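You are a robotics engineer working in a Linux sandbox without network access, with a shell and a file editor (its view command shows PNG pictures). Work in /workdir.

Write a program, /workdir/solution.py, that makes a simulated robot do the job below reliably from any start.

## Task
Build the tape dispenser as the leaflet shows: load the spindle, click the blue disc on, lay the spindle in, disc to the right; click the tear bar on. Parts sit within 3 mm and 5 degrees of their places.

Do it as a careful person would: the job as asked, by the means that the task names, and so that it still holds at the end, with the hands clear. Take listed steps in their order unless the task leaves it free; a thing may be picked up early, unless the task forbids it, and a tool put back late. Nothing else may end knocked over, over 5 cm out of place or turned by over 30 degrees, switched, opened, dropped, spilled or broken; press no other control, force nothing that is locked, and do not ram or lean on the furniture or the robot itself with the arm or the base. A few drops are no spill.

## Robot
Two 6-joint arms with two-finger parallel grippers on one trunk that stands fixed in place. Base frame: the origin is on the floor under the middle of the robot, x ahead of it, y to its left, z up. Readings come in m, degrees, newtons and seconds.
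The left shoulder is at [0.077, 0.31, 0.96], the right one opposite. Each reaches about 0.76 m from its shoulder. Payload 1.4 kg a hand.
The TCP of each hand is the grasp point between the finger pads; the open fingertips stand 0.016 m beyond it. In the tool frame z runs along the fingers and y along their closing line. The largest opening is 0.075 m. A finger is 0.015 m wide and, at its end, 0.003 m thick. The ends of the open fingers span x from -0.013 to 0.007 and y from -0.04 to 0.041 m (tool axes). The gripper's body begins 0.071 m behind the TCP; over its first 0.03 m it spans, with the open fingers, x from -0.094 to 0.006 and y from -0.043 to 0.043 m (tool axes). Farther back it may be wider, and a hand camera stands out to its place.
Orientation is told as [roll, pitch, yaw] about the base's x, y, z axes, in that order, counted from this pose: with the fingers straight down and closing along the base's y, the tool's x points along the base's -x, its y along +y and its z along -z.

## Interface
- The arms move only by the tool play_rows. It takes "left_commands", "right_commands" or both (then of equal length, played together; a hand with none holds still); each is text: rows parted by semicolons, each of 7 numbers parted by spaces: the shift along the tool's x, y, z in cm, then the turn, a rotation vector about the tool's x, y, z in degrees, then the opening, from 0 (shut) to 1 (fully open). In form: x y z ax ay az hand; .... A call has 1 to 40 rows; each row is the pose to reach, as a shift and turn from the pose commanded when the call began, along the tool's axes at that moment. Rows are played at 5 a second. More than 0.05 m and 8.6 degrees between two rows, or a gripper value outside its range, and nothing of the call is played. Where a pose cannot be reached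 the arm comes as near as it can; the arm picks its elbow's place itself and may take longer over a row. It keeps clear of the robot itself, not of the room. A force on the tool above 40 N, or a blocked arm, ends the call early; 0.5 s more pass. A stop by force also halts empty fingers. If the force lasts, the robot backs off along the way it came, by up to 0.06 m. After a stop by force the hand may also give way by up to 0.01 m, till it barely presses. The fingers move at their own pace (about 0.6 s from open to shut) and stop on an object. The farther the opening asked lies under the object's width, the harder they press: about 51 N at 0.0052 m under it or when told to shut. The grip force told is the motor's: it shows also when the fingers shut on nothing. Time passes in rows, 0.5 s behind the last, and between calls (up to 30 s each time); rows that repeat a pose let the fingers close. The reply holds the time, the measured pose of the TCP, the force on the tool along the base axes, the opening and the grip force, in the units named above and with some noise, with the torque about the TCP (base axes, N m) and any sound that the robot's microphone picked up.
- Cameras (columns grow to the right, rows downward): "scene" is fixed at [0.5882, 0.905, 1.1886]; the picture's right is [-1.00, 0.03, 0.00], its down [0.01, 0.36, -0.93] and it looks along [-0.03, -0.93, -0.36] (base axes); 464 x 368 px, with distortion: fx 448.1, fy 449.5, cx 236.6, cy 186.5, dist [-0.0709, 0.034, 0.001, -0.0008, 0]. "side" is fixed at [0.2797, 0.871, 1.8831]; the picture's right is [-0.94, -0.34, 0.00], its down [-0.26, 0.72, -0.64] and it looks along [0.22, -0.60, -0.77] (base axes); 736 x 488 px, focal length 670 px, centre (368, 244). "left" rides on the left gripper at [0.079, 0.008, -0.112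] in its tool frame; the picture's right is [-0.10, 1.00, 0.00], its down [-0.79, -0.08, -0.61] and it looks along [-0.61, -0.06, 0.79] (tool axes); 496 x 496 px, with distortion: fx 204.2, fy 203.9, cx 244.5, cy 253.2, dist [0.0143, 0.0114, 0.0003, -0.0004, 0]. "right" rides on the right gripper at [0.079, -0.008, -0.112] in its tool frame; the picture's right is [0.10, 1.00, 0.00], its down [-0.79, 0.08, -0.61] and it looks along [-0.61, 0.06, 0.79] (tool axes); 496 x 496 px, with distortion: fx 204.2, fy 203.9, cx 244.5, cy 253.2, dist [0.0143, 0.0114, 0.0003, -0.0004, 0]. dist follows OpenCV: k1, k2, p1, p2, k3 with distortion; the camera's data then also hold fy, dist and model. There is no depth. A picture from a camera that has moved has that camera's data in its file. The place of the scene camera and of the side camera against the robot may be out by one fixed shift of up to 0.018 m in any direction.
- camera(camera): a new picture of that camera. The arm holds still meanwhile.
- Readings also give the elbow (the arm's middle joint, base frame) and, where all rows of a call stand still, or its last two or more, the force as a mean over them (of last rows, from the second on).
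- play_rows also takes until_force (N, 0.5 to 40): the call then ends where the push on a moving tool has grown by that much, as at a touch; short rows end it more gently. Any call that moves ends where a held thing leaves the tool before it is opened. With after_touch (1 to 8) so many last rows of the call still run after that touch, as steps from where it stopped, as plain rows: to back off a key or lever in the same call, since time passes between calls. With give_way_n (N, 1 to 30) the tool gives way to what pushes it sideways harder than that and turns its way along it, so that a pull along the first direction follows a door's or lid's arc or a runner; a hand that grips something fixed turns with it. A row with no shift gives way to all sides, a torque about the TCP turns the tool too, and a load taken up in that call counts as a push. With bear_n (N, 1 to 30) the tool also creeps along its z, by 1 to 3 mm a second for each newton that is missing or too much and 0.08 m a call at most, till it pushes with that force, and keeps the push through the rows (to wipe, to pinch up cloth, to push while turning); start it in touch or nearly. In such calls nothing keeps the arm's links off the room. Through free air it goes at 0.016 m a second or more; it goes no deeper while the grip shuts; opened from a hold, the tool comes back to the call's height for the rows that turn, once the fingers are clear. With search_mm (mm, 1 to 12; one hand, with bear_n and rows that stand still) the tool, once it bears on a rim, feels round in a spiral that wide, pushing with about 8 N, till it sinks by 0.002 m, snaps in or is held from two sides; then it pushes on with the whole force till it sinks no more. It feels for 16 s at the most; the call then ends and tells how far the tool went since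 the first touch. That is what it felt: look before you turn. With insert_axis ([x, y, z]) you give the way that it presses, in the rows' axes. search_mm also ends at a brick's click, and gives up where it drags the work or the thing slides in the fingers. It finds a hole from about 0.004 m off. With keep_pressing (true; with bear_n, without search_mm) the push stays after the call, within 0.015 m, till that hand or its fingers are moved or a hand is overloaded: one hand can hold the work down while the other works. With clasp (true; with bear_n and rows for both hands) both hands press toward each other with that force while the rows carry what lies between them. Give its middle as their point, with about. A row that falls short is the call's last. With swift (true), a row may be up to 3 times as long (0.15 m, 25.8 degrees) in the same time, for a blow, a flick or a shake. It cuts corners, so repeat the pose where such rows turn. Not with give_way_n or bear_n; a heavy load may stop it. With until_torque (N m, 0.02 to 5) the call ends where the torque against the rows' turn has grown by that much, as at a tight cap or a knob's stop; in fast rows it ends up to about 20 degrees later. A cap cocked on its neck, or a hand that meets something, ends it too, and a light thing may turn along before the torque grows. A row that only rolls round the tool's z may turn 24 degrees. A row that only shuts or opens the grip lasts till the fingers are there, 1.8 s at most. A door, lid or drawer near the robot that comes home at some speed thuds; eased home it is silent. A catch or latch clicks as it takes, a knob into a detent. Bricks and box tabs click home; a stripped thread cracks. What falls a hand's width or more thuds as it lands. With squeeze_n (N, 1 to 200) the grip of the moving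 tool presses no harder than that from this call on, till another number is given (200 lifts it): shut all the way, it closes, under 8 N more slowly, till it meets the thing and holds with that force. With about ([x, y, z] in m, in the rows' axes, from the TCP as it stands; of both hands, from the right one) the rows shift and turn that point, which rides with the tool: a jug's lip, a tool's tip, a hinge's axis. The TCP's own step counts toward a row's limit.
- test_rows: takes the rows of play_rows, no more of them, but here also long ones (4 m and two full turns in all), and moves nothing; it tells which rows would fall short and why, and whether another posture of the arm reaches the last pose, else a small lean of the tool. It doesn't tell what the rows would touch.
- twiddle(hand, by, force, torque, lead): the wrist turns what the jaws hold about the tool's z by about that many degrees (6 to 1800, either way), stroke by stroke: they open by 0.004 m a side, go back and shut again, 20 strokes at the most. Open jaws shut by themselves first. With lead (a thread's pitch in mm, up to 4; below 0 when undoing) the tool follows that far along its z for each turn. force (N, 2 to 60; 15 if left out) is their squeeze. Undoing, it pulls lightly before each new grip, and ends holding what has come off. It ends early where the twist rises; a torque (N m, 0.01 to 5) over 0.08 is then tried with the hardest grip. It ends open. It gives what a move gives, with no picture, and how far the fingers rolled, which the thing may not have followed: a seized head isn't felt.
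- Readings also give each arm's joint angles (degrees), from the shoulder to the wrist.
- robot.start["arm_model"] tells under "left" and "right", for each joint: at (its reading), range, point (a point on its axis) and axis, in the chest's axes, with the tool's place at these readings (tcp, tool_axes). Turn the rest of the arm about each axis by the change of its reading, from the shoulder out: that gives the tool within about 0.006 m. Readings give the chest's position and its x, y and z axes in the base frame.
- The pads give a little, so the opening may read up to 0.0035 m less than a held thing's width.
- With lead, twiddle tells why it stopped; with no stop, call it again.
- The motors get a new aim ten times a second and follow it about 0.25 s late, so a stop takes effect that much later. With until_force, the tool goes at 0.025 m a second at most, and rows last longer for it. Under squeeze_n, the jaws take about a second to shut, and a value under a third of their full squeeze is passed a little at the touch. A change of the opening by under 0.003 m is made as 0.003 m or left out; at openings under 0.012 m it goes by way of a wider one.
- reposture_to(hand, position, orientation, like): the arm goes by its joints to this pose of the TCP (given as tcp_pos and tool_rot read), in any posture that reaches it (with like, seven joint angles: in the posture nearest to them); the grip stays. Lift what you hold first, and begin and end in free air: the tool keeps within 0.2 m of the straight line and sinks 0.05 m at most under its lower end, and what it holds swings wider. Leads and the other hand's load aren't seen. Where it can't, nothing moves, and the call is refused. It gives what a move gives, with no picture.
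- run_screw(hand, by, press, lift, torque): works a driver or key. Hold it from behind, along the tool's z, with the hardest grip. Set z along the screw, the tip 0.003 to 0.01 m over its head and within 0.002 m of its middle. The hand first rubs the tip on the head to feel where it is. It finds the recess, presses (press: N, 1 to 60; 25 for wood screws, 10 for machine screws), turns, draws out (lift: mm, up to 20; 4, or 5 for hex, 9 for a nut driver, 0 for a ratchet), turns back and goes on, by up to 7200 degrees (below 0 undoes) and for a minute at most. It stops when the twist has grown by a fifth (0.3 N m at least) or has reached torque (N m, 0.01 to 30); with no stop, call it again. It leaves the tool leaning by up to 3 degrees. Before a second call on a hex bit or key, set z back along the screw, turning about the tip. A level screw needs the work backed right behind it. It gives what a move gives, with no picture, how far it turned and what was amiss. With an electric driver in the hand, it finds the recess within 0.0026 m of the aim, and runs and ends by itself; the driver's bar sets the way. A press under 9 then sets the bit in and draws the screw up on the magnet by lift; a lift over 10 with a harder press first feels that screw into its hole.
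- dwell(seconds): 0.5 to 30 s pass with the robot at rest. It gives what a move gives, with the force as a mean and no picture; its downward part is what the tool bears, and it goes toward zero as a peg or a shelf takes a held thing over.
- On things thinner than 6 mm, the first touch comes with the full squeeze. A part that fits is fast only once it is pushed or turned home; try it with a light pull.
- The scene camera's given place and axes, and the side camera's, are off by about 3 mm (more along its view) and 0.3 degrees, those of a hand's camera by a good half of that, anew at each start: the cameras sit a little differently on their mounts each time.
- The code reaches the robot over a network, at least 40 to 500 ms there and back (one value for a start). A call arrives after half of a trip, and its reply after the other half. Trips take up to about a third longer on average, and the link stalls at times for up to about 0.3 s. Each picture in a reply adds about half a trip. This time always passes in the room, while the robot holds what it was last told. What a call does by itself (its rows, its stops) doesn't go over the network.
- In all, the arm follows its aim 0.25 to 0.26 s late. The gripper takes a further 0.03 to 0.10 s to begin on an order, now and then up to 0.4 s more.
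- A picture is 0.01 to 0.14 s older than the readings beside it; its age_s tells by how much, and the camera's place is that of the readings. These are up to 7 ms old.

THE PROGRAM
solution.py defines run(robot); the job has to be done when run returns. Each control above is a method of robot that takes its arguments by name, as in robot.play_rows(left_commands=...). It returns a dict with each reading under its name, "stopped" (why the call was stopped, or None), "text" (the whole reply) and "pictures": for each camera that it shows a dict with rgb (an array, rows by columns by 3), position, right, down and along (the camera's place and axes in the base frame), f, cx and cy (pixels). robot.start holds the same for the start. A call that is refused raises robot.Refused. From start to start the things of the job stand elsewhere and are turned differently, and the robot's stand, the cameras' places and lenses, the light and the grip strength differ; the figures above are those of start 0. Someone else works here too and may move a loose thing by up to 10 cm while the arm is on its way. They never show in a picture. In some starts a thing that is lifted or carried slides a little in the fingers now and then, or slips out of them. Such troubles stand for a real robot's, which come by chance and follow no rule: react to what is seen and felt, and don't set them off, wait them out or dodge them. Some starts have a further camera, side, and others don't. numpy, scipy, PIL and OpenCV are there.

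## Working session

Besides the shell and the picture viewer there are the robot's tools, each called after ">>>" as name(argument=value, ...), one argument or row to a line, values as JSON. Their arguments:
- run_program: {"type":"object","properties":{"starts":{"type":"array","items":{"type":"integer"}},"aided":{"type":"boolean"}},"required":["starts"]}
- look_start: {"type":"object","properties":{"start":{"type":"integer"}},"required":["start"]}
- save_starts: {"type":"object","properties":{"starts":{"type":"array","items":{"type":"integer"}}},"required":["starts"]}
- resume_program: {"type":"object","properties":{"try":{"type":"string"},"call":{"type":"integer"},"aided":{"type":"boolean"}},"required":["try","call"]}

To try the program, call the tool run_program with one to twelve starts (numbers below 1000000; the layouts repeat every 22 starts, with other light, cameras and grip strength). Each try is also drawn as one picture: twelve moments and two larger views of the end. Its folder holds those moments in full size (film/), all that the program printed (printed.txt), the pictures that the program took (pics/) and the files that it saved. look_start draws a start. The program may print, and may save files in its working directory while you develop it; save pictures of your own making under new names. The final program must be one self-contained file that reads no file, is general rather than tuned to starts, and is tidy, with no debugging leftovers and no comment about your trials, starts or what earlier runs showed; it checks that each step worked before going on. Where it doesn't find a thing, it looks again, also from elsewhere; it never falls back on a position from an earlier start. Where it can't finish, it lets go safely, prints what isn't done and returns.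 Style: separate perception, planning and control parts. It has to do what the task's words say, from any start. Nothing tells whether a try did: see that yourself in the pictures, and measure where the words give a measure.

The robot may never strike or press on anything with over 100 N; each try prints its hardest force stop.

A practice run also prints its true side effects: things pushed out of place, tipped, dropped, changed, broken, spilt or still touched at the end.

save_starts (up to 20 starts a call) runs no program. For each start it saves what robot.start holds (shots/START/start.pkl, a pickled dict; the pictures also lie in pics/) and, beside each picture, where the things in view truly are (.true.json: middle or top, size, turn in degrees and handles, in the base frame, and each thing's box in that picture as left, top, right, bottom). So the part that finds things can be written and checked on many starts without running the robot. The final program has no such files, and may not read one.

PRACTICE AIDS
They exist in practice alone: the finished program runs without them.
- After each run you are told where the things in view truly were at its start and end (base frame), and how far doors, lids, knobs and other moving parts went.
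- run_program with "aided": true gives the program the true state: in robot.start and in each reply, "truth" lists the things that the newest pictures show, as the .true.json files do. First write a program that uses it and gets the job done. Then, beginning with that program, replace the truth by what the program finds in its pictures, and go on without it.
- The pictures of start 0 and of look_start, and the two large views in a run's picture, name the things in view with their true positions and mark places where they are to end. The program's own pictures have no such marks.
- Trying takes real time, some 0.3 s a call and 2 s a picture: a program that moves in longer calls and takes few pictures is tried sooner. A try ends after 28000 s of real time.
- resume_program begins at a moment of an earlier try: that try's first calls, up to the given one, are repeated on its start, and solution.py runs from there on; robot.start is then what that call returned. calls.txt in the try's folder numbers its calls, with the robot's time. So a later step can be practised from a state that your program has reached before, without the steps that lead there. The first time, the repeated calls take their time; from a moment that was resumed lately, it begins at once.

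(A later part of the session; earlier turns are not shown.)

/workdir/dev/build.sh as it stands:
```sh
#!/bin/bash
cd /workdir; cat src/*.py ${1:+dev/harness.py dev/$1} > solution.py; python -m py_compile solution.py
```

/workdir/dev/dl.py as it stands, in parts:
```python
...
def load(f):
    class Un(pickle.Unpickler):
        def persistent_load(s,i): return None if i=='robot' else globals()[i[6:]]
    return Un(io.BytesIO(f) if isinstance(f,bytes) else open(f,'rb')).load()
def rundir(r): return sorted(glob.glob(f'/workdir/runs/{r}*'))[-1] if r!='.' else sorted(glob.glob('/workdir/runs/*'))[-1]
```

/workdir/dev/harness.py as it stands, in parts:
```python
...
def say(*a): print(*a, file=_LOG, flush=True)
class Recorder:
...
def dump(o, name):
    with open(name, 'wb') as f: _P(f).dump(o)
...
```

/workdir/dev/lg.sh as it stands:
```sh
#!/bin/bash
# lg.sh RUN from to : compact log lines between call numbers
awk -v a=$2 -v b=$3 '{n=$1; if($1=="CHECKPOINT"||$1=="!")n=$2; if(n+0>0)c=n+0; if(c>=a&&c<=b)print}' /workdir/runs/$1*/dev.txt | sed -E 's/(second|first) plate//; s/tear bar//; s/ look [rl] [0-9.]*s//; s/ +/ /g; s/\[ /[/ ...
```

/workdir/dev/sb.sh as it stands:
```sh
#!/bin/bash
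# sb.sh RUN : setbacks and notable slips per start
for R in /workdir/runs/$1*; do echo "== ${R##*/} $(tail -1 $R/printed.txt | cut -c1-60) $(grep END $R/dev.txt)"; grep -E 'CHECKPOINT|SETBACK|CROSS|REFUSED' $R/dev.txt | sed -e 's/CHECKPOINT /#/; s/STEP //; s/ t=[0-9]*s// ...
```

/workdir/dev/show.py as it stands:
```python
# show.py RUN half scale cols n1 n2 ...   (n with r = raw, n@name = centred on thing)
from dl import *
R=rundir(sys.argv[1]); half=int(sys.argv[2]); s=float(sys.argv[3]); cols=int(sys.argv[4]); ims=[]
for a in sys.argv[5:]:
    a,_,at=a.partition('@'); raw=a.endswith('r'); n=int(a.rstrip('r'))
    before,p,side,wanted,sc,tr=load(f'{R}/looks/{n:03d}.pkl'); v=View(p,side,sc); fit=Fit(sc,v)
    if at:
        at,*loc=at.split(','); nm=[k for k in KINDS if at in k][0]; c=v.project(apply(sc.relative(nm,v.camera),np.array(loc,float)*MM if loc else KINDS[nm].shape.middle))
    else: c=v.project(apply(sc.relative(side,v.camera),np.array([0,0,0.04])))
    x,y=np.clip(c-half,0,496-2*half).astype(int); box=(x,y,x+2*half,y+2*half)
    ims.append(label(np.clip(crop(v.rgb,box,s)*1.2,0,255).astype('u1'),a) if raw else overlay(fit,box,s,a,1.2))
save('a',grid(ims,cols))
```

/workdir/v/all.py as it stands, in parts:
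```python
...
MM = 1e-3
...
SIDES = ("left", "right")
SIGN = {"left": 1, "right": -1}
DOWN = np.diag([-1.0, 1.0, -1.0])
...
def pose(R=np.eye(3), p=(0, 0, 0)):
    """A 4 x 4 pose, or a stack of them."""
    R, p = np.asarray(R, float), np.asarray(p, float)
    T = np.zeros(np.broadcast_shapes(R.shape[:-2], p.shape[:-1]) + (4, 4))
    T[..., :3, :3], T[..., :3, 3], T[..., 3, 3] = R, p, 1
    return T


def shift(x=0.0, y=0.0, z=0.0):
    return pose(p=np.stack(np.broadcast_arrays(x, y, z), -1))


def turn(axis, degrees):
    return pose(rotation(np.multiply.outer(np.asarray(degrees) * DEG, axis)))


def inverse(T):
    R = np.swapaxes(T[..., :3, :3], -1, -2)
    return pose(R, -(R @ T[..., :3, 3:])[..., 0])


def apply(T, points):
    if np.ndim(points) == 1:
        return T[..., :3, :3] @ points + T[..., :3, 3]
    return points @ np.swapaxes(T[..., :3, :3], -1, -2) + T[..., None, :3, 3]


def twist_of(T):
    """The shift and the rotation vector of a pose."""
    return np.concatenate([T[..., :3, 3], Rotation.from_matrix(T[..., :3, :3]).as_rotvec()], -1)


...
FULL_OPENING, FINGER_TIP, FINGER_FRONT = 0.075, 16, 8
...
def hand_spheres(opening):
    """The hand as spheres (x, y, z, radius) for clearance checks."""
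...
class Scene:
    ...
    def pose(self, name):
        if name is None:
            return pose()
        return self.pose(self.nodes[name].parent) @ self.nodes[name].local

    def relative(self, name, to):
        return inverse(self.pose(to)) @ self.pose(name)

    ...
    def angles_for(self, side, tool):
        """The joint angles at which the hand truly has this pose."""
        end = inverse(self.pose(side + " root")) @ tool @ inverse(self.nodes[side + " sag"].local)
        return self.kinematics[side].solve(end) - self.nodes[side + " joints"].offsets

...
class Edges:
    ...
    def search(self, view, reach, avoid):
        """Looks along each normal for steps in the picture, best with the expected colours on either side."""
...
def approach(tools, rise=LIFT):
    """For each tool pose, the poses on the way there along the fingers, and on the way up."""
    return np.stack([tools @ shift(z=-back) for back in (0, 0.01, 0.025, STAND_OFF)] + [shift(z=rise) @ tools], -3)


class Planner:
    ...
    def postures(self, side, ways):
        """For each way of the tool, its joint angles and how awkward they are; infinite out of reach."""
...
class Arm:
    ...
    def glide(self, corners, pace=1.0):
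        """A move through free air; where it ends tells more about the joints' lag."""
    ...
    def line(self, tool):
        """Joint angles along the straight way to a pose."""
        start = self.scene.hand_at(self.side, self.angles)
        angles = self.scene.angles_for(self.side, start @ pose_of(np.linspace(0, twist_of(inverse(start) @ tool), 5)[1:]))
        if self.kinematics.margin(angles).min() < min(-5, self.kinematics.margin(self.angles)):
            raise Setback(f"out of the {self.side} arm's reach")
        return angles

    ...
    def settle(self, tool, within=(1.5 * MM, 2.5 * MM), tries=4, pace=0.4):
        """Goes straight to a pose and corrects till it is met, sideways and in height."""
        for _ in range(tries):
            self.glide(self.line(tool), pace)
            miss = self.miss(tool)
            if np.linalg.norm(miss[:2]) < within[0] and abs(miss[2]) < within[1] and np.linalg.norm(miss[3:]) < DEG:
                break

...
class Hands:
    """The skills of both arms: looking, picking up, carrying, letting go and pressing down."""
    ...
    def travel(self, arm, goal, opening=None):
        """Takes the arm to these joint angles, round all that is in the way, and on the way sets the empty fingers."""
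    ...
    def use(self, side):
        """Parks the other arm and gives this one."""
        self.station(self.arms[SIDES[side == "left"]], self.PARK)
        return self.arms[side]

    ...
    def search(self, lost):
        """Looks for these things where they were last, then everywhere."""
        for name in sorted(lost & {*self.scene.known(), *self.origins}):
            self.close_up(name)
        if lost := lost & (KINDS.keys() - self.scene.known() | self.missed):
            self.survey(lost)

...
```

```bash
cd /workdir; dev/lg.sh 042_start81 335 420 130; ls runs/042_start81 runs/042_start81/film | head -40
```

```text
337 base 468/0.67 39/0.84 te [5.2 4.6 1.6] low 868 tilt 2/2
337 seen off [0.7 0.7 30.7] rot [1.4 0.1 0.4] F [8.9 0.6 -0.8]
340 base 382/0.68 41/0.80 te [5.8 3.8 1.5] low 849 tilt 10/9
340 seen off [-0.3 -4.5 12.1] rot [9.3 0.1 -0.2] F [9.1 1.1 -0.9]
341 go 6.1 off [-0.6 -4.8 9. ] rot [9.8 0.4 -0.1] F [0.6 -0.2 0.8]
342 go 3.0 off [1.1 -4.5 4.4] rot [9.9 0.1 0.2] F [-4.5 -0.5 0.5]
343 base 381/0.69 40/0.82 te [5.1 4.4 2.2] low 842 tilt 11/10
343 seen off [0.2 -4.8 5.1] rot [9.7 0.3 0.2] F [-4.5 -0.5 0.5]
344 go 1.5 off [0.5 -4.4 4.2] rot [9.8 0.2 0.1] F [-9.7 -1.7 -0.5]
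345 base 378/0.68 41/0.81 te [5.7 3.6 2.1] low 841 tilt 11/10
345 seen off [-0.3 -4.4 4.1] rot [10.1 0.4 0.2] F [-9.7 -1.7 -0.5]
346 go 3.1 off [0.5 -0.2 1.3] rot [9.8 0. -0.1] F [4. 1.9 0.1]
347 go 1.5 off [0.7 1.3 1.5] rot [6.9 0. 0. ] F [-2.7 0.8 0.6]
348 go 1.5 off [0.7 0.8 1.4] rot [3.1 0.1 0.2] F [-6.8 0.1 0.2]
349 go 1.5 off [1. 0.9 1.4] rot [0.5 0.1 0.2] F [-7.2 0.3 0.4]
350 base 397/0.64 39/0.79 te [5.5 3.7 2. ] low 840 tilt 1/0
350 seen off [0.1 0.8 2.1] rot [0.1 0.2 0. ] F [-7.2 0.3 0.4]
351 move r at [538. -70.5 853.4] miss [1.3 0.2 -0.6 -0.2 -0.8 0.2] F [-4.5 -3.6 8.1] w 17.3
352 move r at [537.5 -70.7 853.7] miss [2.7 0.5 -0.9 -0. -1.1 -0.2] F [-1.9 -2.4 16.5] w 17.3
353 move r at [537.2 -70.8 852.6] miss [4.2 0.9 0.2 -0.1 -1.1 -0.1] F [0.5 -2. 21. ] w 17.3
354 move r at [535.5 -71.2 851. ] miss [7.3 1.6 1.8 0.2 -2.4 -0.1] F [-3.5 -3.9 26.4] w 17.3
355 move r at [535.2 -71.6 846.8] miss [10.2 2.6 6. 0.6 -3.4 -0.2] F [-4.4 -4.6 27.4] w 17.3
356 move r at [534.6 -71.7 845.4] miss [13.7 3.6 7.4 0.7 -4.1 -0.6] F [-6.3 -4.8 31.1] w 17.5
 ! 357 {'stopped': 'stopped in row 3 (right hand): the force on the tool passed its limit at 44 N
357 move r at [537.1 -68.5 853.6] miss [14.1 1.4 -0.8 -1.7 -3.2 -0.7] F [-2.3 -4.2 10.5] w 17.3
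SETBACK the right arm stopped: stopped in row 3 (right hand): the force on the tool passed its limit at 44 N (the readings are fro
CHECKPOINT 359 STEP ridge #2 t=1570s
PLAN right cost 5.7 pitch 40 w 18 
362 base 465/0.66 39/0.84 te [5.3 4.7 2.4] low 867 tilt 2/2
362 seen off [0.8 0.9 29.6] rot [1.4 -0.4 0.1] F [7.7 0.4 -0.8]
365 base 385/0.68 39/0.84 te [5.3 4.1 1.9] low 852 tilt 11/9
365 seen off [-1.9 -6. 15.6] rot [9.3 0.5 0.2] F [-5.6 -0.3 -0.1]
367 base 379/0.68 39/0.85 te [5.7 4.1 1.2] low 848 tilt 11/10
367 seen off [-0.4 -4.1 12. ] rot [9.6 0.4 0.1] F [5.3 0.8 -1.2]
368 go 6.0 off [0.6 -3.5 8. ] rot [9.8 0. -0.2] F [1.7 0.1 0.8]
369 go 2.0 off [1.2 -4.7 4.4] rot [9.8 -0. -0.1] F [-7.4 -2.1 0.4]
370 base 382/0.69 39/0.84 te [5.6 4.3 1.3] low 841 tilt 11/10
370 seen off [0.4 -4.9 5. ] rot [9.5 0.2 -0.2] F [-7.4 -2.1 0.4]
371 go 1.5 off [0.4 -4.7 3.1] rot [10. -0.2 0.1] F [-9.2 -1.6 0.2]
372 base 388/0.67 40/0.84 te [5.9 3.8 1.2] low 839 tilt 12/11
372 seen off [-0.2 -5.1 2.6] rot [10.5 0. 0.2] F [-9.2 -1.6 0.2]
373 go 1.6 off [-0.1 1.5 2.2] rot [9.9 -0.2 -0.1] F [7.3 1.2 1.7]
374 go 1.5 off [0.2 1.5 3.1] rot [6.9 -0.2 0. ] F [-5.3 -0. 0.1]
375 go 2.1 off [0.2 1.7 3.1] rot [3.6 -0.2 0. ] F [-5.4 0.3 0.9]
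376 go 2.1 off [0.2 1.2 2.3] rot [0.4 -0. -0.1] F [-1.3 0.3 1.6]
377 base 401/0.65 39/0.77 te [5.3 4.7 1.2] low 840 tilt 2/0
377 seen off [-0.1 0.8 2.8] rot [0.1 0.1 0. ] F [-1.3 0.3 1.6]
378 move r at [537.4 -69.9 854.2] miss [1.8 -0.5 -1.2 -0.6 -0.7 0.2] F [4.2 -3. 10.1] w 17.3
379 move r at [537. -70.1 853.9] miss [3.5 -0.6 -0.9 -0.4 -1.3 -0. ] F [0. -3. 16.4] w 17.3
380 move r at [536.9 -71.6 852.1] miss [5.1 0.6 0.9 -0.4 -1.4 -0.6] F [-3.3 -1. 21.4] w 17.3
381 move r at [536.8 -72.5 851.5] miss [6.9 2.4 1.5 0.2 -1.9 -0.5] F [-3.2 -4.6 23.8] w 17.3
382 move r at [535.8 -72.8 848.2] miss [9.6 4.1 4.8 0.4 -2.8 -0.5] F [-0.1 -4.4 27.7] w 17.3
383 move r at [535.3 -73. 845.7] miss [12.5 6. 7.3 0.7 -3.5 -0.5] F [-3.7 -6. 31.9] w 17.3
 ! 384 {'stopped': 'stopped in row 3 (right hand): the force on the tool passed its limit at 42 N
384 move r at [537. -68.7 853.6] miss [13.5 3.5 -0.6 -1.8 -2.8 -0.7] F [-2.8 -5.4 9.6] w 17.3
SETBACK the right arm stopped: stopped in row 3 (right hand): the force on the tool passed its limit at 42 N (the readings are fro
CHECKPOINT 386 STEP ridge #3 t=1709s
PLAN right cost 7.4 pitch 40 w 18 
391 base 432/0.69 39/0.84 te [5.3 4.6 1.9] low 871 tilt 2/1
391 seen off [-1.3 0. 34.1] rot [1.1 0.4 0.1] F [1. 0.4 -0.8]
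394 base 409/0.66 39/0.84 te [6. 4.1 1.9] low 851 tilt 11/10
394 seen off [-2.1 -4.9 14.5] rot [9.4 0.3 -0.1] F [-6.7 -0.9 0.1]
397 base 412/0.69 39/0.87 te [5.8 3.9 1.4] low 845 tilt 11/10
397 seen off [0.8 -3.2 8.6] rot [9.9 -0.3 -0.1] F [-0.6 -0.7 -1. ]
398 go 2.6 off [1.3 -3.2 2. ] rot [9.9 -0.2 -0.2] F [2.9 0.1 0.9]
399 base 409/0.68 39/0.85 te [5.4 3.6 0.8] low 838 tilt 11/10
399 seen off [0.3 -3.6 2.4] rot [9.5 -0.1 -0.3] F [2.9 0.1 0.9]
400 go 1.5 off [0.3 1.3 2.8] rot [9.9 -0.1 -0.1] F [-9.1 0.2 -0.8]
401 go 1.8 off [0.7 1.4 1.8] rot [6.8 -0.2 0.1] F [-8.5 -0.1 0.2]
402 go 1.5 off [0.6 1.5 2.2] rot [3.3 -0. -0. ] F [1.3 1.3 0.7]
403 go 1.5 off [0.5 1.1 2. ] rot [-0.1 0. 0. ] F [-8.4 -0.2 1. ]
404 base 374/0.66 39/0.78 te [5.2 4.6 1.2] low 839 tilt 2/0
404 seen off [-0.1 0.7 1.7] rot [0.1 0.2 0.1] F [-8.4 -0.2 1. ]
405 move r at [537.3 -69.5 853.9] miss [2. -0.7 -0.8 -0.9 -0.8 0.1] F [1.3 -3.4 9.6] w 17.3
406 move r at [536.9 -70.5 853.3] miss [3.7 -0.3 -0.3 -0.3 -1.2 -0. ] F [-4. -1.4 13.5] w 17.3
407 move r at [536.6 -70.6 852.6] miss [5.7 -0.1 0.5 -0.2 -1.3 -0.6] F [-0. -0.4 20.9] w 17.3
408 move r at [537. -73.1 850.5] miss [7.2 2.7 2.5 -0.1 -2.4 -0.4] F [-3.9 -0.5 25.7] w 17.3
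409 move r at [536.2 -72.7 848.6] miss [9.6 4.3 4.5 0.2 -3. -0.4] F [-1. -4.5 27.7] w 17.3
410 move r at [535.6 -72.8 845.5] miss [12.3 6.1 7.6 0.5 -4.2 -0.5] F [-0.3 -5.2 30.2] w 17.5
 ! 411 {'stopped': 'stopped in row 5 (right hand): the force on the tool passed its limit at 42 N
411 move r at [537.3 -69.1 853.1] miss [13.2 4.2 0. -1.6 -3.5 -0.7] F [-1.6 -2.2 10.9] w 17.5
420 
runs/042_start81:
calls.txt
ck_022.pkl
ck_059.pkl
ck_099.pkl
ck_138.pkl
ck_165.pkl
ck_194.pkl
ck_220.pkl
ck_249.pkl
ck_288.pkl
ck_293.pkl
ck_334.pkl
ck_359.pkl
ck_386.pkl
dev.txt
film
film.png
looks
pics
printed.txt
solution.py

runs/042_start81/film:
00_0s.png
01_40s.png
02_74s.png
03_114s.png
04_168s.png
05_209s.png
06_297s.png
07_376s.png
08_519s.png
09_728s.png
10_812s.png
11_945s.png
```

```bash
cd /workdir; cat dev/t22.py | head -30; cat dev/dl.py; ls runs/042_start81/looks | tr '\n' ' ' | tail -c 600; grep -n -i "click\|snap" runs/042_start81/dev.txt | head
```

```text
from dl import *
class Job: pass
def ck(run,n):
    H,more=load(f'{rundir(run)}/ck_{n:03d}.pkl'); return H
if __name__=='__main__':
  for run,n in (('042_start51',246),('042_start85',258)):
    H=ck(run,n); sc=H.scene; P=H.planner; name='tear bar'; T=sc.pose(name)
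    print(run,'bar',T[:3,3]*1000,'y axis',T[:3,1],'z',T[:3,2])
    for g in GRIPS[name]:
        pitch=angle_between(g.tool[:3,2],-Z)
        if g.tool[0,1]+g.tool[1,1]<0: continue
        out=[]
        for tool in KINDS[name].symmetry@g.tool:
            w=approach((T@tool)[None]); q,s=P.postures('right',w); gaps=P.gaps('right',q[0],g.opening)
            beyond = np.maximum(apply(w, KEEP_OUT[:, :3])[..., ::2] - (PLATFORM_FRONT * MM, PLATFORM_TOP * MM), 0); room = (np.linalg.norm(beyond, axis=-1) - KEEP_OUT[:, 3]).min()
            k=min(gaps,key=gaps.get); out.append((float(s[0]),'m%.0f room %.0f %s %.1f'%(sc.kinematics['right'].margin(q[0]).min(),room*1000,k,gaps[k]*1000),sc.kinematics['right'].margin(q[0]).min()))
        b=max(out,key=lambda o:o[2])
        if pitch<55: print('  w%.0f p%.0f'%(g.width*1000,pitch),'strain %.1f'%b[0],b[1],'| place %.1f'%P.placing(name,Hold(0,'right',g),SEATS['ridge'])[0])
import sys, glob, pickle, types, time
sys.path.insert(0,'/workdir')
import lib
from lib import save, grid, label, crop
exec(compile(''.join(open(f).read() for f in sorted(glob.glob('/workdir/src/*.py'))),'/workdir/v/all.py','exec'))
open('/workdir/v/all.py','w').write(''.join(open(f).read() for f in sorted(glob.glob('/workdir/src/*.py'))))
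np.set_printoptions(precision=2,suppress=True,linewidth=200)
U=np.array([1000]*3+[1/DEG]*3)
def survey(i): return pickle.load(open(glob.glob(f'/workdir/runs/00[78]_start{i}/log.pkl')[0],'rb'))
def pics(L): return [list(r['pictures'].items())[0] for n,k,r in L if n=='camera']
TN={'dispenser base':('base',.0485),'side plate board':('plate board',.012),'tape roll board':('roll board',.022),'side plate':('plate',.0465),'blue end disc':('disc',.007),'red tape roll':('red roll',0),'yellow tape roll':('yellow roll',0),'spacer ring':('spacer',0),'tape spindle':('spindle',.0695),'tear bar':('tear bar',.0075)}
def true_poses(tr):
    out={}
    for t in tr:
        if t['name'] in TN:
            n,h=TN[t['name']]
            if n=='plate': n='second plate' if 'first plate' in out else 'first plate'
            R=turn(Z,t['yaw']+90)
            if n=='tear bar' and t['tilt']>60: R=R@turn(Y,90)
            T=pose(p=t['centre'])@R@shift(z=-h)
            if n in FIXTURES: T[2,3]=0.75
            out[n]=(T,t['tilt'])
    return out
def overlay(fit,box=None,s=1,text='',gain=1):
    v=fit.view; box=box or (0,0,*v.size); im=np.clip(crop(v.rgb,box,s)*gain,0,255).astype('u1'); B=fit.bodies()
    for e in [fit.edges(n,B,True) for n in B if n in KINDS]+([fit.finger_edges()] if fit.scene.opening[v.side]>0.074 else []):
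        for p,a,b in zip((e.pixels-box[:2]+.5)*s-.5,e.behind,e.ahead):
            cv2.circle(im,tuple(np.round(p*8).astype(int)),4 if s<2 else 7,(0,255,255) if a!=b else (255,0,255),-1,cv2.LINE_AA,3)
    return label(im,text)
def set_arm(sc,side,p): sc.read_arm(side,camera_pose(p)@inverse(sc.mounts[side]))
new_scene=Scene
import io
def load(f):
    class Un(pickle.Unpickler):
        def persistent_load(s,i): return None if i=='robot' else globals()[i[6:]]
    return Un(io.BytesIO(f) if isinstance(f,bytes) else open(f,'rb')).load()
def rundir(r): return sorted(glob.glob(f'/workdir/runs/{r}*'))[-1] if r!='.' else sorted(glob.glob('/workdir/runs/*'))[-1]
261.pkl 263.opt 263.pkl 269.opt 269.pkl 271.opt 271.pkl 275.opt 275.pkl 277.opt 277.pkl 282.opt 282.pkl 284.opt 284.pkl 288.opt 288.pkl 293.opt 293.pkl 297.opt 297.pkl 299.opt 299.pkl 303.opt 303.pkl 305.opt 305.pkl 310.opt 310.pkl 312.opt 312.pkl 315.opt 315.pkl 318.opt 318.pkl 323.opt 323.pkl 325.opt 325.pkl 337.opt 337.pkl 340.opt 340.pkl 343.opt 343.pkl 345.opt 345.pkl 350.opt 350.pkl 362.opt 362.pkl 365.opt 365.pkl 367.opt 367.pkl 370.opt 370.pkl 372.opt 372.pkl 377.opt 377.pkl 391.opt 391.pkl 394.opt 394.pkl 397.opt 397.pkl 399.opt 399.pkl 404.opt 404.pkl 420.opt 420.pkl 423.opt 423.pkl 165:   ! 246 {'heard': 'snap'}
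```

```bash
cd /workdir/dev; export OMP_NUM_THREADS=1 OPENBLAS_NUM_THREADS=1; grep -n "411\|41[2-9]" ../runs/042_start81/dev.txt | cut -c1-400 | tail -5; cat > t25.py <<'E'
from dl import *
r=rundir('042_start81')
for n in (305,323,325,337,350,362,377,391,404):
    b,pic,side,w,sc,tr=load(f'{r}/looks/{n:03d}.pkl')
    print(n, twist_of(sc.relative('right','tear bar'))*U)
E
python t25.py; rm -f ../v/a.png; python show.py 042_start81 70 3 3 325@"tear bar" 337@"tear bar" 362@"tear bar" 404@"tear bar" 420@"tear bar" 423@"tear bar"
```

```text
201:310 look r 1.7s base 419/0.68 tear bar 39/0.85  true-est [5.3 4.6 2.5] low 871 tilt 1/1
203:312 look r 1.8s base 411/0.68 tear bar 41/0.81  true-est [5.9 4.3 1.9] low 849 tilt 10/9
293:397 look r 1.6s base 412/0.69 tear bar 39/0.87  true-est [5.8 3.9 1.4] low 845 tilt 11/10
310:   ! 411 {'stopped': 'stopped in row 5 (right hand): the force on the tool passed its limit at 42 N
311:411 move r at [537.3 -69.1 853.1] miss [13.2  4.2  0.  -1.6 -3.5 -0.7] F [-1.6 -2.2 10.9] w 17.5
305 [  -0.01   -8.8    17.7  -104.24 -104.4   -37.59]
323 [  -0.07   -8.58   17.34 -104.45 -104.86  -37.11]
325 [  -0.08   -8.71   17.39 -104.44 -104.88  -37.11]
337 [  -0.01   -8.47   17.79 -103.86 -104.06  -38.01]
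350 [  -0.09   -8.47   17.36 -104.32 -104.85  -37.18]
362 [  -0.01   -8.44   17.87 -103.66 -103.89  -38.21]
377 [  -0.05   -8.53   17.47 -104.27 -104.61  -37.35]
391 [  -0.     -8.44   17.83 -103.78 -103.9   -38.12]
404 [  -0.06   -8.44   17.49 -104.15 -104.58  -37.44]
```

View /workdir/v/a.png

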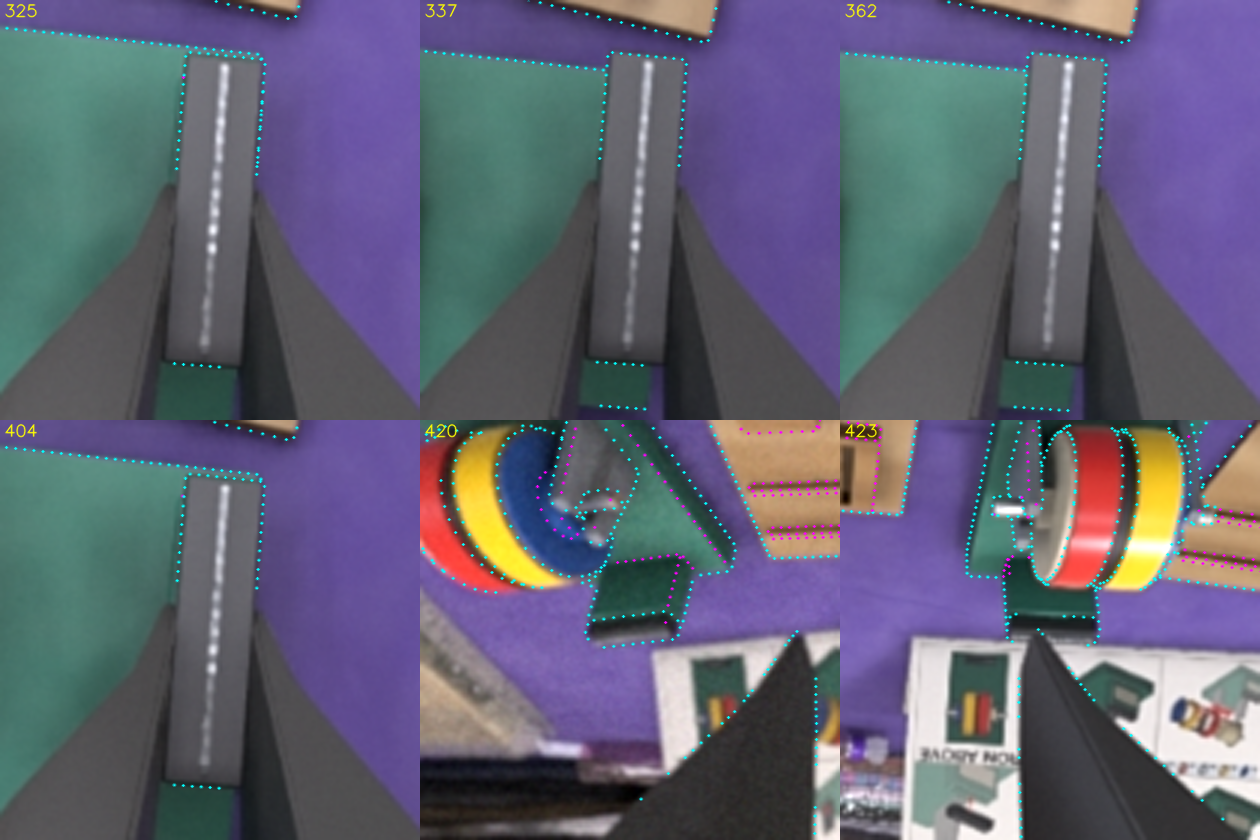

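```bash
cd /workdir/dev; export OMP_NUM_THREADS=1 OPENBLAS_NUM_THREADS=1; cat > t26.py <<'E'
from dl import *
import re
for r in sorted(glob.glob('/workdir/runs/04[12]_*')):
    L=open(r+'/dev.txt').read().split('\n'); out=[]; step=None; lastlook=None; plan=''
    for i,l in enumerate(L):
        if l.startswith('CHECKPOINT'): step=l.split()[3]; plan='tap'
        if l.startswith('PLAN'): plan=' '.join(l.split()[-4:])
        if ' look ' in l: lastlook=int(l.split()[0])
        if l.lstrip().startswith('!') and ('snap' in l or 'limit' in l):
            F=re.search(r'F \[(.*?)\]',L[i+1]); P=re.search(r'F \[(.*?)\]',L[i-1])
            s='%s %s %s<-%s'%(step,'snap' if 'snap' in l else 'STOP',F and F.group(1).split()[2],P and P.group(1).split()[2])
            if step=='ridge' and plan!='tap':
                b,pic,side,w,sc,tr=load(f'{r}/looks/{lastlook:03d}.pkl'); T=sc.relative(side,'tear bar')
                tips=apply(T,np.array([(x,y,16) for x in (-6,8) for y in (-9,9)])*MM)
                s+=' tip %.1f (%s)'%(tips[:,2].min()*1000,plan)
            out.append(s)
    print(r[-11:],' | '.join(out))
E
python t26.py
```

```text
041_start46 boss snap 15.7<-16.7 | ridge snap 13.3<-4.6 tip 2.4 (pitch 10 w 18)
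041_start48 boss snap 20.6<-13.3 | ridge snap 21.2<-8.9 tip 0.7 (pitch 70 w 70)
041_start60 boss snap 18.8<-15.9 | ridge snap 18.4<-17.5 tip 1.0 (pitch 10 w 18)
041_start64 boss snap 20.1<-17.2 | ridge snap 17.1<-11.8 tip 7.1 (pitch 0 w 70)
041_start65 boss snap 17.6<-17.3 | ridge snap 15.<-10.9 tip 5.3 (pitch 10 w 70)
041_start67 boss snap 17.8<-14. | ridge snap 11.2<-None
041_start69 boss snap 19.6<-17.2 | ridge snap 13.<-8.8 tip 2.2 (pitch 10 w 18)
041_start72 boss snap 19.7<-13.1 | ridge snap 14.7<-4.2 tip 5.1 (pitch 20 w 70)
041_start74 boss snap 19.<-13.8 | ridge snap 16.9<-6.4
041_start79 boss snap 26.6<-20. | ridge snap 19.7<-11.9 tip 2.4 (pitch 20 w 18)
041_start83 boss snap 22.3<-17.6 | ridge snap 11.4<--1.1 tip 4.2 (pitch 10 w 18)
041_start84 boss snap 25.5<-18.4 | ridge snap 16.6<-10.8 tip 1.9 (pitch 40 w 18)
042_start44 boss snap 23.6<-13.2 | ridge snap 15.7<-10. tip 3.5 (pitch 10 w 18)
042_start49 boss snap 21.5<-17.7 | ridge snap 10.9<-2.9 tip -0.4 (pitch 40 w 18)
042_start51 boss snap 21.7<-19.
042_start53 boss snap 23.<-17.9 | ridge snap 18.7<-15.8 tip 2.9 (pitch 70 w 70)
042_start55 boss snap 18.2<-13.1 | ridge snap 10.5<-10. tip 1.7 (pitch 30 w 18)
042_start56 boss snap 24.4<-18.9 | ridge snap 21.2<-13.9 tip 1.5 (pitch 50 w 18)
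042_start76 boss snap 15.6<-10.7 | ridge snap 13.6<--0.5 tip 2.9 (pitch 20 w 18)
042_start80 boss snap 23.6<-14.9
042_start81 boss snap 18.2<-12.8 | ridge STOP 9.<-31.1 tip 1.2 (pitch 40 w 18) | ridge STOP 10.5<-31.1 tip 1.2 (pitch 40 w 18) | ridge STOP 9.6<-31.9 tip 1.3 (pitch 40 w 18) | ridge STOP 10.9<-30.2 tip 1.3 (pitch 40 w 18)
042_start85 boss snap 20.8<-18.3
042_start89 boss snap 20.6<-18.2 | ridge snap 22.<-17.4
042_start96 boss snap 24.5<-19.5 | ridge snap 22.7<-14.4
```

```bash
cd /workdir; dev/sb.sh 042_start96; dev/lg.sh 042_start96 259 336 130 | grep -v " te \[" | cut -c1-90 | head -70
```

```text
== 042_start96 The tape dispenser is built. END t=1769s
   #259 notches #0 SETBACK the tear bar doesn't go in
   #337 notches #1 SETBACK the tear bar doesn't go in
CHECKPOINT 259 STEP notches #0 t=883s
PLAN right cost 7.3 pitch 70 w 70 
278 seen off [0.9 1.2 34.4] rot [0.4 0.1 0.1] F [-1.5 -0.5 1.8]
281 seen off [0.2 4.5 13.2] rot [-10.1 -0.1 -0.2] F [-5.2 -1.3 1.6]
282 go 7.2 off [-1.2 4.2 8.9] rot [-10.1 0.5 -0.1] F [-3.2 -0.4 3.1]
283 go 2.9 off [-2. 4. 7.6] rot [-10.2 1.1 0. ] F [-2.2 -1. 2.9]
284 seen off [-2.3 4.2 8. ] rot [-10.2 1. -0. ] F [-2.2 -1. 2.9]
285 go 11.0 off [-1.3 3.1 11.3] rot [-10.1 0.5 0.1] F [0.2 -0.1 -3.3]
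288 seen off [1.2 4.7 9.1] rot [-10.3 0.1 -0.2] F [2.6 1.1 -2.6]
290 seen off [0.3 4. 10.4] rot [-10.2 -0.1 -0.2] F [-0.2 -0.4 -2.9]
291 go 4.4 off [-1.6 3.6 7.5] rot [-9.8 0.4 0.1] F [-1.5 -1. 2.8]
292 go 1.5 off [-2.1 3.4 4.4] rot [-9.9 0.5 0.1] F [-0.1 0.1 2.5]
293 seen off [-2.3 3.6 5.5] rot [-9.8 0.5 0.1] F [-0.1 0.1 2.5]
294 go 1.5 off [-2.1 3.1 4.3] rot [-10.2 0.7 0.1] F [-1.3 -0.3 1.7]
295 seen off [-2.3 3.4 5. ] rot [-10.3 0.5 0.1] F [-1.3 -0.3 1.7]
296 go 8.0 off [-2.1 3.4 9.4] rot [-10.3 0.6 0.1] F [6.8 1.9 -3.8]
299 seen off [-0.7 3.2 9.4] rot [-9.8 0.5 0.2] F [3.9 0.8 -2.5]
300 go 3.4 off [-1.2 3.6 8. ] rot [-10. 0.7 -0.1] F [-0.7 -0.1 3.4]
301 seen off [-1.6 3.4 8.7] rot [-10. 0.7 -0.1] F [-0.7 -0.1 3.4]
302 go 11.7 off [1.2 2.8 10.8] rot [-10. -0.4 0.2] F [-0.1 0.5 -3.4]
305 seen off [0.7 4.4 11.8] rot [-10. 0.2 -0.2] F [-3.5 -0.9 1. ]
306 go 5.8 off [-1.3 3.3 8.7] rot [-10. 0.4 0.3] F [-0.7 -0. 2.3]
307 go 2.7 off [-2.4 3.5 6.3] rot [-10.1 0.8 0.1] F [-1.2 -0.8 2.5]
308 go 1.5 off [-1.9 3.2 4.6] rot [-10. 0.6 0. ] F [-0.8 -1.4 3. ]
309 go 1.5 off [-2.1 2.8 5.6] rot [-10.1 0.6 0.1] F [3.2 0.8 -2.9]
310 seen off [-2.4 3.8 4.9] rot [-10. 0.6 0.2] F [3.2 0.8 -2.9]
311 go 7.9 off [-1.6 2.9 9. ] rot [-10.3 0.6 0.3] F [9.4 1.9 -4.9]
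314 seen off [-2.2 4.5 8. ] rot [-9.9 0. -0. ] F [9.8 0.7 -4.2]
316 seen off [-1.3 4.1 8.9] rot [-9.7 0. -0.1] F [6.5 0.9 -2.2]
317 go 2.9 off [-2.2 2.8 6. ] rot [-10.1 0.5 0.3] F [0.4 0.1 2.6]
318 go 1.5 off [-1.7 3.8 3.7] rot [-10. 0.3 0. ] F [-2.3 -1.7 2.3]
319 seen off [-2.4 3.9 4.7] rot [-10.1 0.5 0.1] F [-2.3 -1.7 2.3]
320 go 7.7 off [-2.3 3.7 8.2] rot [-10.1 0.4 0.1] F [4.8 0.2 -5.7]
323 seen off [0.3 2.3 9.5] rot [-10.1 0.1 0.1] F [4.1 0. -1.9]
324 go 3.5 off [-0.8 2. 8.3] rot [-10.4 0.8 0.2] F [0.8 0.7 3. ]
325 seen off [-1.6 1.9 9.1] rot [-10.2 0.9 0.1] F [0.8 0.7 3. ]
326 go 12.1 off [2.5 2.4 10.5] rot [-9.9 -0.4 0.3] F [4.4 1.6 -2.8]
329 seen off [0.4 2.5 11.7] rot [-10. -0.4 0.2] F [-2.6 -0.8 -0.4]
330 go 5.7 off [-2.3 4.2 7.8] rot [-10.3 0.4 0. ] F [0.1 0.2 2.5]
331 go 1.8 off [-2.1 3.1 4.4] rot [-10.2 0.6 0.2] F [0.9 0. 1.9]
332 seen off [-2.4 2.7 5. ] rot [-10.3 0.5 0.2] F [0.9 0. 1.9]
333 go 1.5 off [-1.9 2.4 4.2] rot [-10.1 0.5 0.2] F [2.9 -0.1 2.4]
334 seen off [-2.5 2.8 5. ] rot [-10.1 0.5 0.2] F [2.9 -0.1 2.4]
335 go 8.0 off [-1.9 4.6 9.6] rot [-10.2 0.4 0.1] F [10.6 2.6 -5. ]
SETBACK the doesn't go in
```

```bash
cd /workdir; ls -d runs/043* runs/044*; head -24 runs/043_start51/dev.txt | sed -E 's/ +/ /g; s/\[ /[/g' | cut -c1-200; cat dev/loud.py; dev/sb.sh 042_start53
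```

```text
runs/043_start51
runs/044_start51
CHECKPOINT 246 STEP ridge #0 t=934s
PLAN tear bar right cost 6.5 pitch 10 w 70 
 249 q [15.5 -11.2 150.5 30.1 8.6 -87.6] cmd [16. -11.5 150.3 29.9 8. -87.9] 
249 move r at [273.2 -267.1 831.3] miss [1.1 -2.4 0.1 -0.9 -0.3 -0.6] F [0.1 -0.9 -0.4] w 74.8
250 look r 1.3s tear bar 70/0.67 true-est [2.9 7.2 1.9] low 750 tilt 10/11
 251 q [16.1 -3.2 153.9 18.7 8.6 -87.6] cmd [16.7 -3.2 153.7 18.5 7.8 -87. ] 
251 move r at [276.7 -264.5 798.5] miss [0.7 -1. 0.3 -0.6 -0.1 -0.5] F [0.1 -0.8 1.7] w 74.8
252 look r 1.1s tear bar 84/0.73 true-est [2.8 7.3 1.8] low 750 tilt 10/10
 253 q [15.8 -3.2 153.6 18.5 8.4 -87.5] cmd [15.7 -3.1 153. 19.5 7.9 -87.2] 
253 move r at [280. -265.2 799.7] miss [-2.3 -0.7 -0.8 -0.1 0.5 0. ] F [-0.3 0.7 -2. ] w 74.8
 254 q [15.8 -3.2 154. 19. 8.4 -87.6] cmd [15.7 -3.1 153.6 19.7 7.9 -87.5] 
254 move r at [275.6 -266.6 798.1] miss [2.1 0.7 0.8 0.1 -0.3 -0. ] F [0.5 0.2 -1.2] w 74.8
 255 q [15.7 -3. 153. 19.1 8.4 -87.6] cmd [15.7 -3. 152.9 18.9 8.5 -87.3] 
255 move r at [281.4 -265.4 801. ] miss [-3.7 -0.5 -2.1 -0.1 0.3 0.1] F [-2. 0.2 0.7] w 74.8
 256 q [17. 3. 155. 10.3 7.8 -86.9] cmd [17.2 3.3 154.7 11.1 7.8 -86.3] 
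256 move r at [284.6 -261. 779.5] miss [-3.9 -0.9 -2.1 0.2 1.2 -0.4] F [0.5 -1.1 3.3] w 74.8
 257 q [16.7 3.3 154.4 10.8 9.4 -86.9] cmd [16.5 3.5 154.5 12.2 11. -86.2] 
257 move r at [284.9 -257.1 779.1] miss [-4.2 -4.8 -1.6 -1.2 0.5 -0.4] F [-1.3 -0.6 2.8] w 74.8
 258 q [16.4 3.1 154.8 10.5 9.1 -86.9] cmd [16.5 3. 154.8 12.5 7.9 -86.2] 
258 move r at [284.5 -259.4 778.8] miss [-3.8 -2.5 -1.4 -1. 0.8 -0. ] F [2.9 1.7 1.4] w 74.8
 259 q [16.4 2.8 154.8 8.1 8.4 -87.3] cmd [16.5 3. 154.8 12.5 7.9 -86.2] 
SETBACK the fingers didn't close on the tear bar
 260 q [16.4 3.1 155. 11.6 8.2 -86.4] cmd [16.5 3. 154.8 12.5 7.9 -86.2] 
 261 q [14.2 -11.3 151.2 31.5 9.7 -88.4] cmd [14.1 -11.7 150.8 32.4 10.5 -89. ] 
_QUIET[0] = False
_play = Arm.play
def _dev_play(arm, commands, **k):
    rep = _play(arm, commands, **k); t = brief(rep)
    say('    ', arm.robot.n, 'q', arm.angles / DEG, 'cmd', arm.command / DEG, t[t.find('/') + 1:][:200] if 'short' in t or 'near' in t or 'itself' in t else '')
    return rep
Arm.play = _dev_play
== 042_start53 The tape dispenser is built. END t=1343s
   #93 right slot #0 CROSS [-4.5 -0.2 -1.8 -0.1 -0.1 0.1]
   #236 notches #0 CROSS [2.7 2.3 1. 0.3 0.4 0.1]
   #280 ridge #0 SETBACK the fingers didn't close on the tear bar
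   #293 ridge #1 SETBACK the tear bar has moved
```

```bash
cd /workdir; for R in runs/03[0-9]_* runs/04[0-2]_*; do [ -f $R/dev.txt ] && grep -E "PLAN|SETBACK" $R/dev.txt | awk -v r=${R##*/} '/^PLAN/{if(p!="")print r, p, s; p=""; s="ok"; if($0~/tear bar.* w 70/)p=$4" "$6" p"$8} /^SETBACK/{s=substr($0,9,45)} END{if(p!="")print r,p,s}'; done | awk '{k=$1; a[k]=a[k] " | " substr($0,length($1)+2)} END{for(k in a)print k a[k]}' | sort | cut -c1-200
```

```text
030_start23 | left 7.3 p40 ok
030_start26 | right 15.8 p110 ok | left 6.3 p70 ok
030_start29 | right 6.8 p10 ok
030_start34 | right 21.0 p90 the tear bar has moved | right 12.7 p0 ok
030_start38 | left 6.4 p20 the tear bar sticks on its way in | left 3.1 p20 the tear bar sticks on its way in | left 5.0 p20 ok
030_start42 | right 17.4 p120 ok | left 10.5 p70 ok | left 12.2 p0 ok
034_start45 | left 8.4 p40 ok
034_start50 | right 12.5 p70 the tear bar has moved | right 16.5 p70 the tear bar sticks on its way in | right 6.9 p70 the tear bar doesn't go in | right 7.0 p70 the tear bar doesn't go in | right 7.0
034_start52 | right 7.7 p70 the tear bar doesn't go in | right 3.0 p70 ok
034_start59 | right 7.8 p30 the tear bar has moved | right 15.2 p70 ok | right 7.8 p30 ok
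034_start61 | right 7.3 p70 the tear bar isn't where it was | right 8.4 p80 the tear bar has moved | right 9.6 p80 the tear bar has moved
041_start46 | right 18.1 p110 ok | right 11.0 p60 ok
041_start48 | right 15.3 p100 ok | left 6.6 p70 ok
041_start64 | right 17.4 p120 ok | right 9.9 p70 ok | right 6.2 p0 the tear bar doesn't go in | right 2.9 p0 ok
041_start65 | right 15.9 p110 ok | right 10.2 p70 ok | right 5.6 p10 ok
041_start67 | left 6.4 p40 ok
041_start72 | right 15.0 p70 ok | right 6.9 p20 ok
041_start74 | right 7.6 p70 ok
042_start51 | right 6.5 p10 the fingers didn't close on the tear bar | right 6.7 p10 the right arm doesn't get there | right 6.7 p10 the right arm doesn't get there | right 6.7 p10 the right arm doesn
042_start53 | right 8.0 p70 the fingers didn't close on the tear bar | right 9.1 p50 the tear bar has moved | right 9.5 p70 ok
042_start56 | right 13.0 p0 ok
042_start89 | left 5.8 p40 ok
042_start96 | right 7.3 p70 the tear bar doesn't go in | right 3.0 p70 the tear bar doesn't go in | right 4.9 p70 ok
```

```bash
cd /workdir; cat > dev/x3.py <<'E'
def run(robot):
    H = Hands(Recorder(robot)); sc = H.scene; rng = np.random.default_rng(int(abs(robot.start['left_tcp_pos'][0]) * 1e4)); out = []
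    sc.found = set(); S = hand_spheres(FULL_OPENING)
    def miss(arm, T): return twist_of(inverse(arm.pose) @ T)[:3] * 1000
    for side in SIDES:
        arm = H.use(side); n = 0
        while n < 20:
            T = pose(p=(rng.uniform(0.28, 0.48), SIGN[side] * rng.uniform(0.0, 0.35), 0.93)) @ turn(Z, rng.uniform(0, 360)) @ pose(DOWN) @ turn(Y, rng.choice([-40, -20, -10, 0, 10, 20, 40]))
            q, s = H.planner.postures(side, approach(T[None]))
            P = apply(T, S[:, :3])
            if s[0] > 3 or P[:, 2].min() < 0.9 or P[:, 0].max() > 0.56 or P[:, 0].min() < 0.2: continue
            k = n % 4; n += 1; B = lambda mm: T @ shift(z=-mm * MM); rec = []
            try:
                H.travel(arm, sc.angles_for(side, B(55)), FULL_OPENING)
                arm.glide(arm.line(B(22)), 0.25); rec.append(miss(arm, B(22)))
                T = T @ shift(*rng.normal(0, 0.8 * MM, 3))
                if k == 0: arm.settle(B(22), (MM, 3 * MM), tries=3); rec.append(miss(arm, B(22)))
                if k == 2:
                    for d in (15, 8): arm.glide(arm.line(B(d)), 0.25); rec.append(miss(arm, B(d)))
                if k == 3:
                    for _ in range(4):
                        arm.glide(arm.line(B(15)), 0.25); rec.append(miss(arm, B(15)))
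                        if abs(rec[-1][1]) < 1: break
                        arm.glide(arm.line(B(35)), 0.25)
                arm.glide(arm.line(T), 0.25); rec.append(miss(arm, T))
                out.append((k, rec, arm.angles))
            except Setback as e: say('SB', e); arm.command_known = False
    _pickle.dump(out, open('probe.pkl', 'wb'))
E
dev/build.sh x3.py
```

```text
(no output)
```

>>> run_program(
  starts=[51,96,53,81],
  aided=true,
)

```text
start 51: the program ran to its end; ended at 574 s after 188 calls; force stops 0; side effects: none; picture: runs/045_start51/film.png
truly, at the start (base frame, m): dispenser base middle [0.484, -0.054, 0.798], turned -94.0 degrees; side plate middle [0.485, -0.242, 0.804], turned -90.0 degrees; side plate middle [0.485, -0.298, 0.804], turned -90.0 degrees; tape spindle middle [0.39, 0.1, 0.827], turned -90.0 degrees; red tape roll middle [0.349, 0.226, 0.775], turned -27.0 degrees; yellow tape roll middle [0.526, 0.284, 0.773], turned 114.0 degrees; spacer ring middle [0.515, 0.1, 0.771], turned -90.0 degrees; blue end disc middle [0.393, -0.228, 0.773], turned -4.0 degrees; tear bar middle [0.286, -0.253, 0.764], turned 15.0 degrees; side plate board middle [0.415, -0.27, 0.762], turned -90.0 degrees; tape roll board middle [0.45, 0.16, 0.772], turned -90.0 degrees
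truly, at the end (base frame, m): dispenser base middle [0.484, -0.054, 0.798], turned -94.0 degrees; side plate middle [0.485, -0.242, 0.804], turned -90.0 degrees; side plate middle [0.485, -0.298, 0.804], turned -90.0 degrees; tape spindle middle [0.39, 0.1, 0.827], turned -90.0 degrees; red tape roll middle [0.349, 0.226, 0.775], turned -27.0 degrees; yellow tape roll middle [0.526, 0.284, 0.773], turned 114.0 degrees; spacer ring middle [0.515, 0.1, 0.771], turned -90.0 degrees; blue end disc middle [0.393, -0.228, 0.773], turned -4.0 degrees; tear bar middle [0.286, -0.253, 0.764], turned 15.0 degrees; side plate board middle [0.415, -0.27, 0.762], turned -90.0 degrees

start 96: the program ran to its end; ended at 503 s after 188 calls; force stops 0; side effects: none; picture: runs/045_start96/film.png
truly, at the start (base frame, m): dispenser base middle [0.555, -0.135, 0.798], turned 90.0 degrees; side plate middle [0.535, -0.292, 0.804], turned -90.0 degrees; side plate middle [0.535, -0.348, 0.804], turned -90.0 degrees; tape spindle middle [0.367, 0.007, 0.819], turned 53.0 degrees; red tape roll middle [0.415, 0.197, 0.775], turned -5.0 degrees; yellow tape roll middle [0.582, 0.227, 0.774], turned 97.0 degrees; spacer ring middle [0.565, 0.05, 0.771], turned -90.0 degrees; blue end disc middle [0.445, -0.32, 0.773], turned -90.0 degrees; tear bar middle [0.359, -0.415, 0.759], turned -171.0 degrees; side plate board middle [0.465, -0.32, 0.762], turned -90.0 degrees; tape roll board middle [0.5, 0.11, 0.772], turned -90.0 degrees
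truly, at the end (base frame, m): dispenser base middle [0.555, -0.135, 0.798], turned 90.0 degrees; side plate middle [0.535, -0.292, 0.804], turned -90.0 degrees; side plate middle [0.535, -0.348, 0.804], turned -90.0 degrees; tape spindle middle [0.367, 0.007, 0.819], turned 53.0 degrees; red tape roll middle [0.415, 0.197, 0.775], turned -5.0 degrees; yellow tape roll middle [0.582, 0.227, 0.774], turned 97.0 degrees; spacer ring middle [0.565, 0.05, 0.771], turned -90.0 degrees; blue end disc middle [0.445, -0.32, 0.773], turned -90.0 degrees; tear bar middle [0.359, -0.415, 0.759], turned -171.0 degrees; tape roll board middle [0.5, 0.11, 0.772], turned -90.0 degrees; side plate board middle [0.465, -0.32, 0.762], turned -90.0 degrees

start 53: the program ran to its end; ended at 575 s after 198 calls; force stops 0; side effects: none; picture: runs/045_start53/film.png
truly, at the start (base frame, m): dispenser base middle [0.501, 0.002, 0.798], turned -89.0 degrees; side plate middle [0.485, -0.142, 0.804], turned -90.0 degrees; side plate middle [0.485, -0.198, 0.804], turned -90.0 degrees; tape spindle middle [0.316, 0.14, 0.819], turned -2.0 degrees; red tape roll middle [0.403, 0.3, 0.777], turned 4.0 degrees; yellow tape roll middle [0.515, 0.32, 0.778], turned -90.0 degrees; spacer ring middle [0.515, 0.2, 0.771], turned -90.0 degrees; blue end disc middle [0.395, -0.17, 0.773], turned -90.0 degrees; tear bar middle [0.304, -0.267, 0.759], turned -18.0 degrees; side plate board middle [0.415, -0.17, 0.762], turned -90.0 degrees; tape roll board middle [0.45, 0.26, 0.772], turned -90.0 degrees
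truly, at the end (base frame, m): dispenser base middle [0.501, 0.002, 0.798], turned -89.0 degrees; side plate middle [0.485, -0.142, 0.804], turned -90.0 degrees; side plate middle [0.485, -0.198, 0.804], turned -90.0 degrees; tape spindle middle [0.316, 0.14, 0.819], turned -2.0 degrees; red tape roll middle [0.403, 0.3, 0.777], turned 4.0 degrees; yellow tape roll middle [0.515, 0.32, 0.778], turned -90.0 degrees; spacer ring middle [0.515, 0.2, 0.771], turned -90.0 degrees; blue end disc middle [0.395, -0.17, 0.773], turned -90.0 degrees; tear bar middle [0.304, -0.267, 0.759], turned -18.0 degrees; side plate board middle [0.415, -0.17, 0.762], turned -90.0 degrees; tape roll board middle [0.45, 0.26, 0.772], turned -90.0 degrees

start 81: the program ran to its end; ended at 562 s after 190 calls; force stops 0; side effects: none; picture: runs/045_start81/film.png
truly, at the start (base frame, m): dispenser base middle [0.457, -0.067, 0.798], turned 95.0 degrees; side plate middle [0.478, -0.236, 0.804], turned -89.0 degrees; side plate middle [0.479, -0.292, 0.804], turned -89.0 degrees; tape spindle middle [0.336, 0.085, 0.827], turned -113.0 degrees; red tape roll middle [0.305, 0.239, 0.768], turned -147.0 degrees; yellow tape roll middle [0.471, 0.251, 0.774], turned 173.0 degrees; spacer ring middle [0.509, 0.099, 0.771], turned -92.0 degrees; blue end disc middle [0.388, -0.266, 0.773], turned -89.0 degrees; tear bar middle [0.302, -0.347, 0.765], turned 78.0 degrees; tape roll board middle [0.446, 0.161, 0.772], turned -92.0 degrees; side plate board middle [0.408, -0.265, 0.762], turned -89.0 degrees
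truly, at the end (base frame, m): dispenser base middle [0.457, -0.067, 0.798], turned 95.0 degrees; side plate middle [0.478, -0.236, 0.804], turned -89.0 degrees; side plate middle [0.479, -0.292, 0.804], turned -89.0 degrees; tape spindle middle [0.336, 0.085, 0.827], turned -113.0 degrees; red tape roll middle [0.305, 0.239, 0.768], turned -147.0 degrees; yellow tape roll middle [0.471, 0.251, 0.774], turned 173.0 degrees; spacer ring middle [0.509, 0.099, 0.771], turned -92.0 degrees; blue end disc middle [0.388, -0.266, 0.773], turned -89.0 degrees; tear bar middle [0.302, -0.347, 0.765], turned 78.0 degrees; side plate board middle [0.408, -0.265, 0.762], turned -89.0 degrees; bagged beige trousers middle [0.702, -0.523, 0.779], turned -103.0 degrees; folded sarong middle [0.703, -0.524, 0.759], turned -103.0 degrees; open laundry bag middle [0.715, -0.527, 0.771]
```

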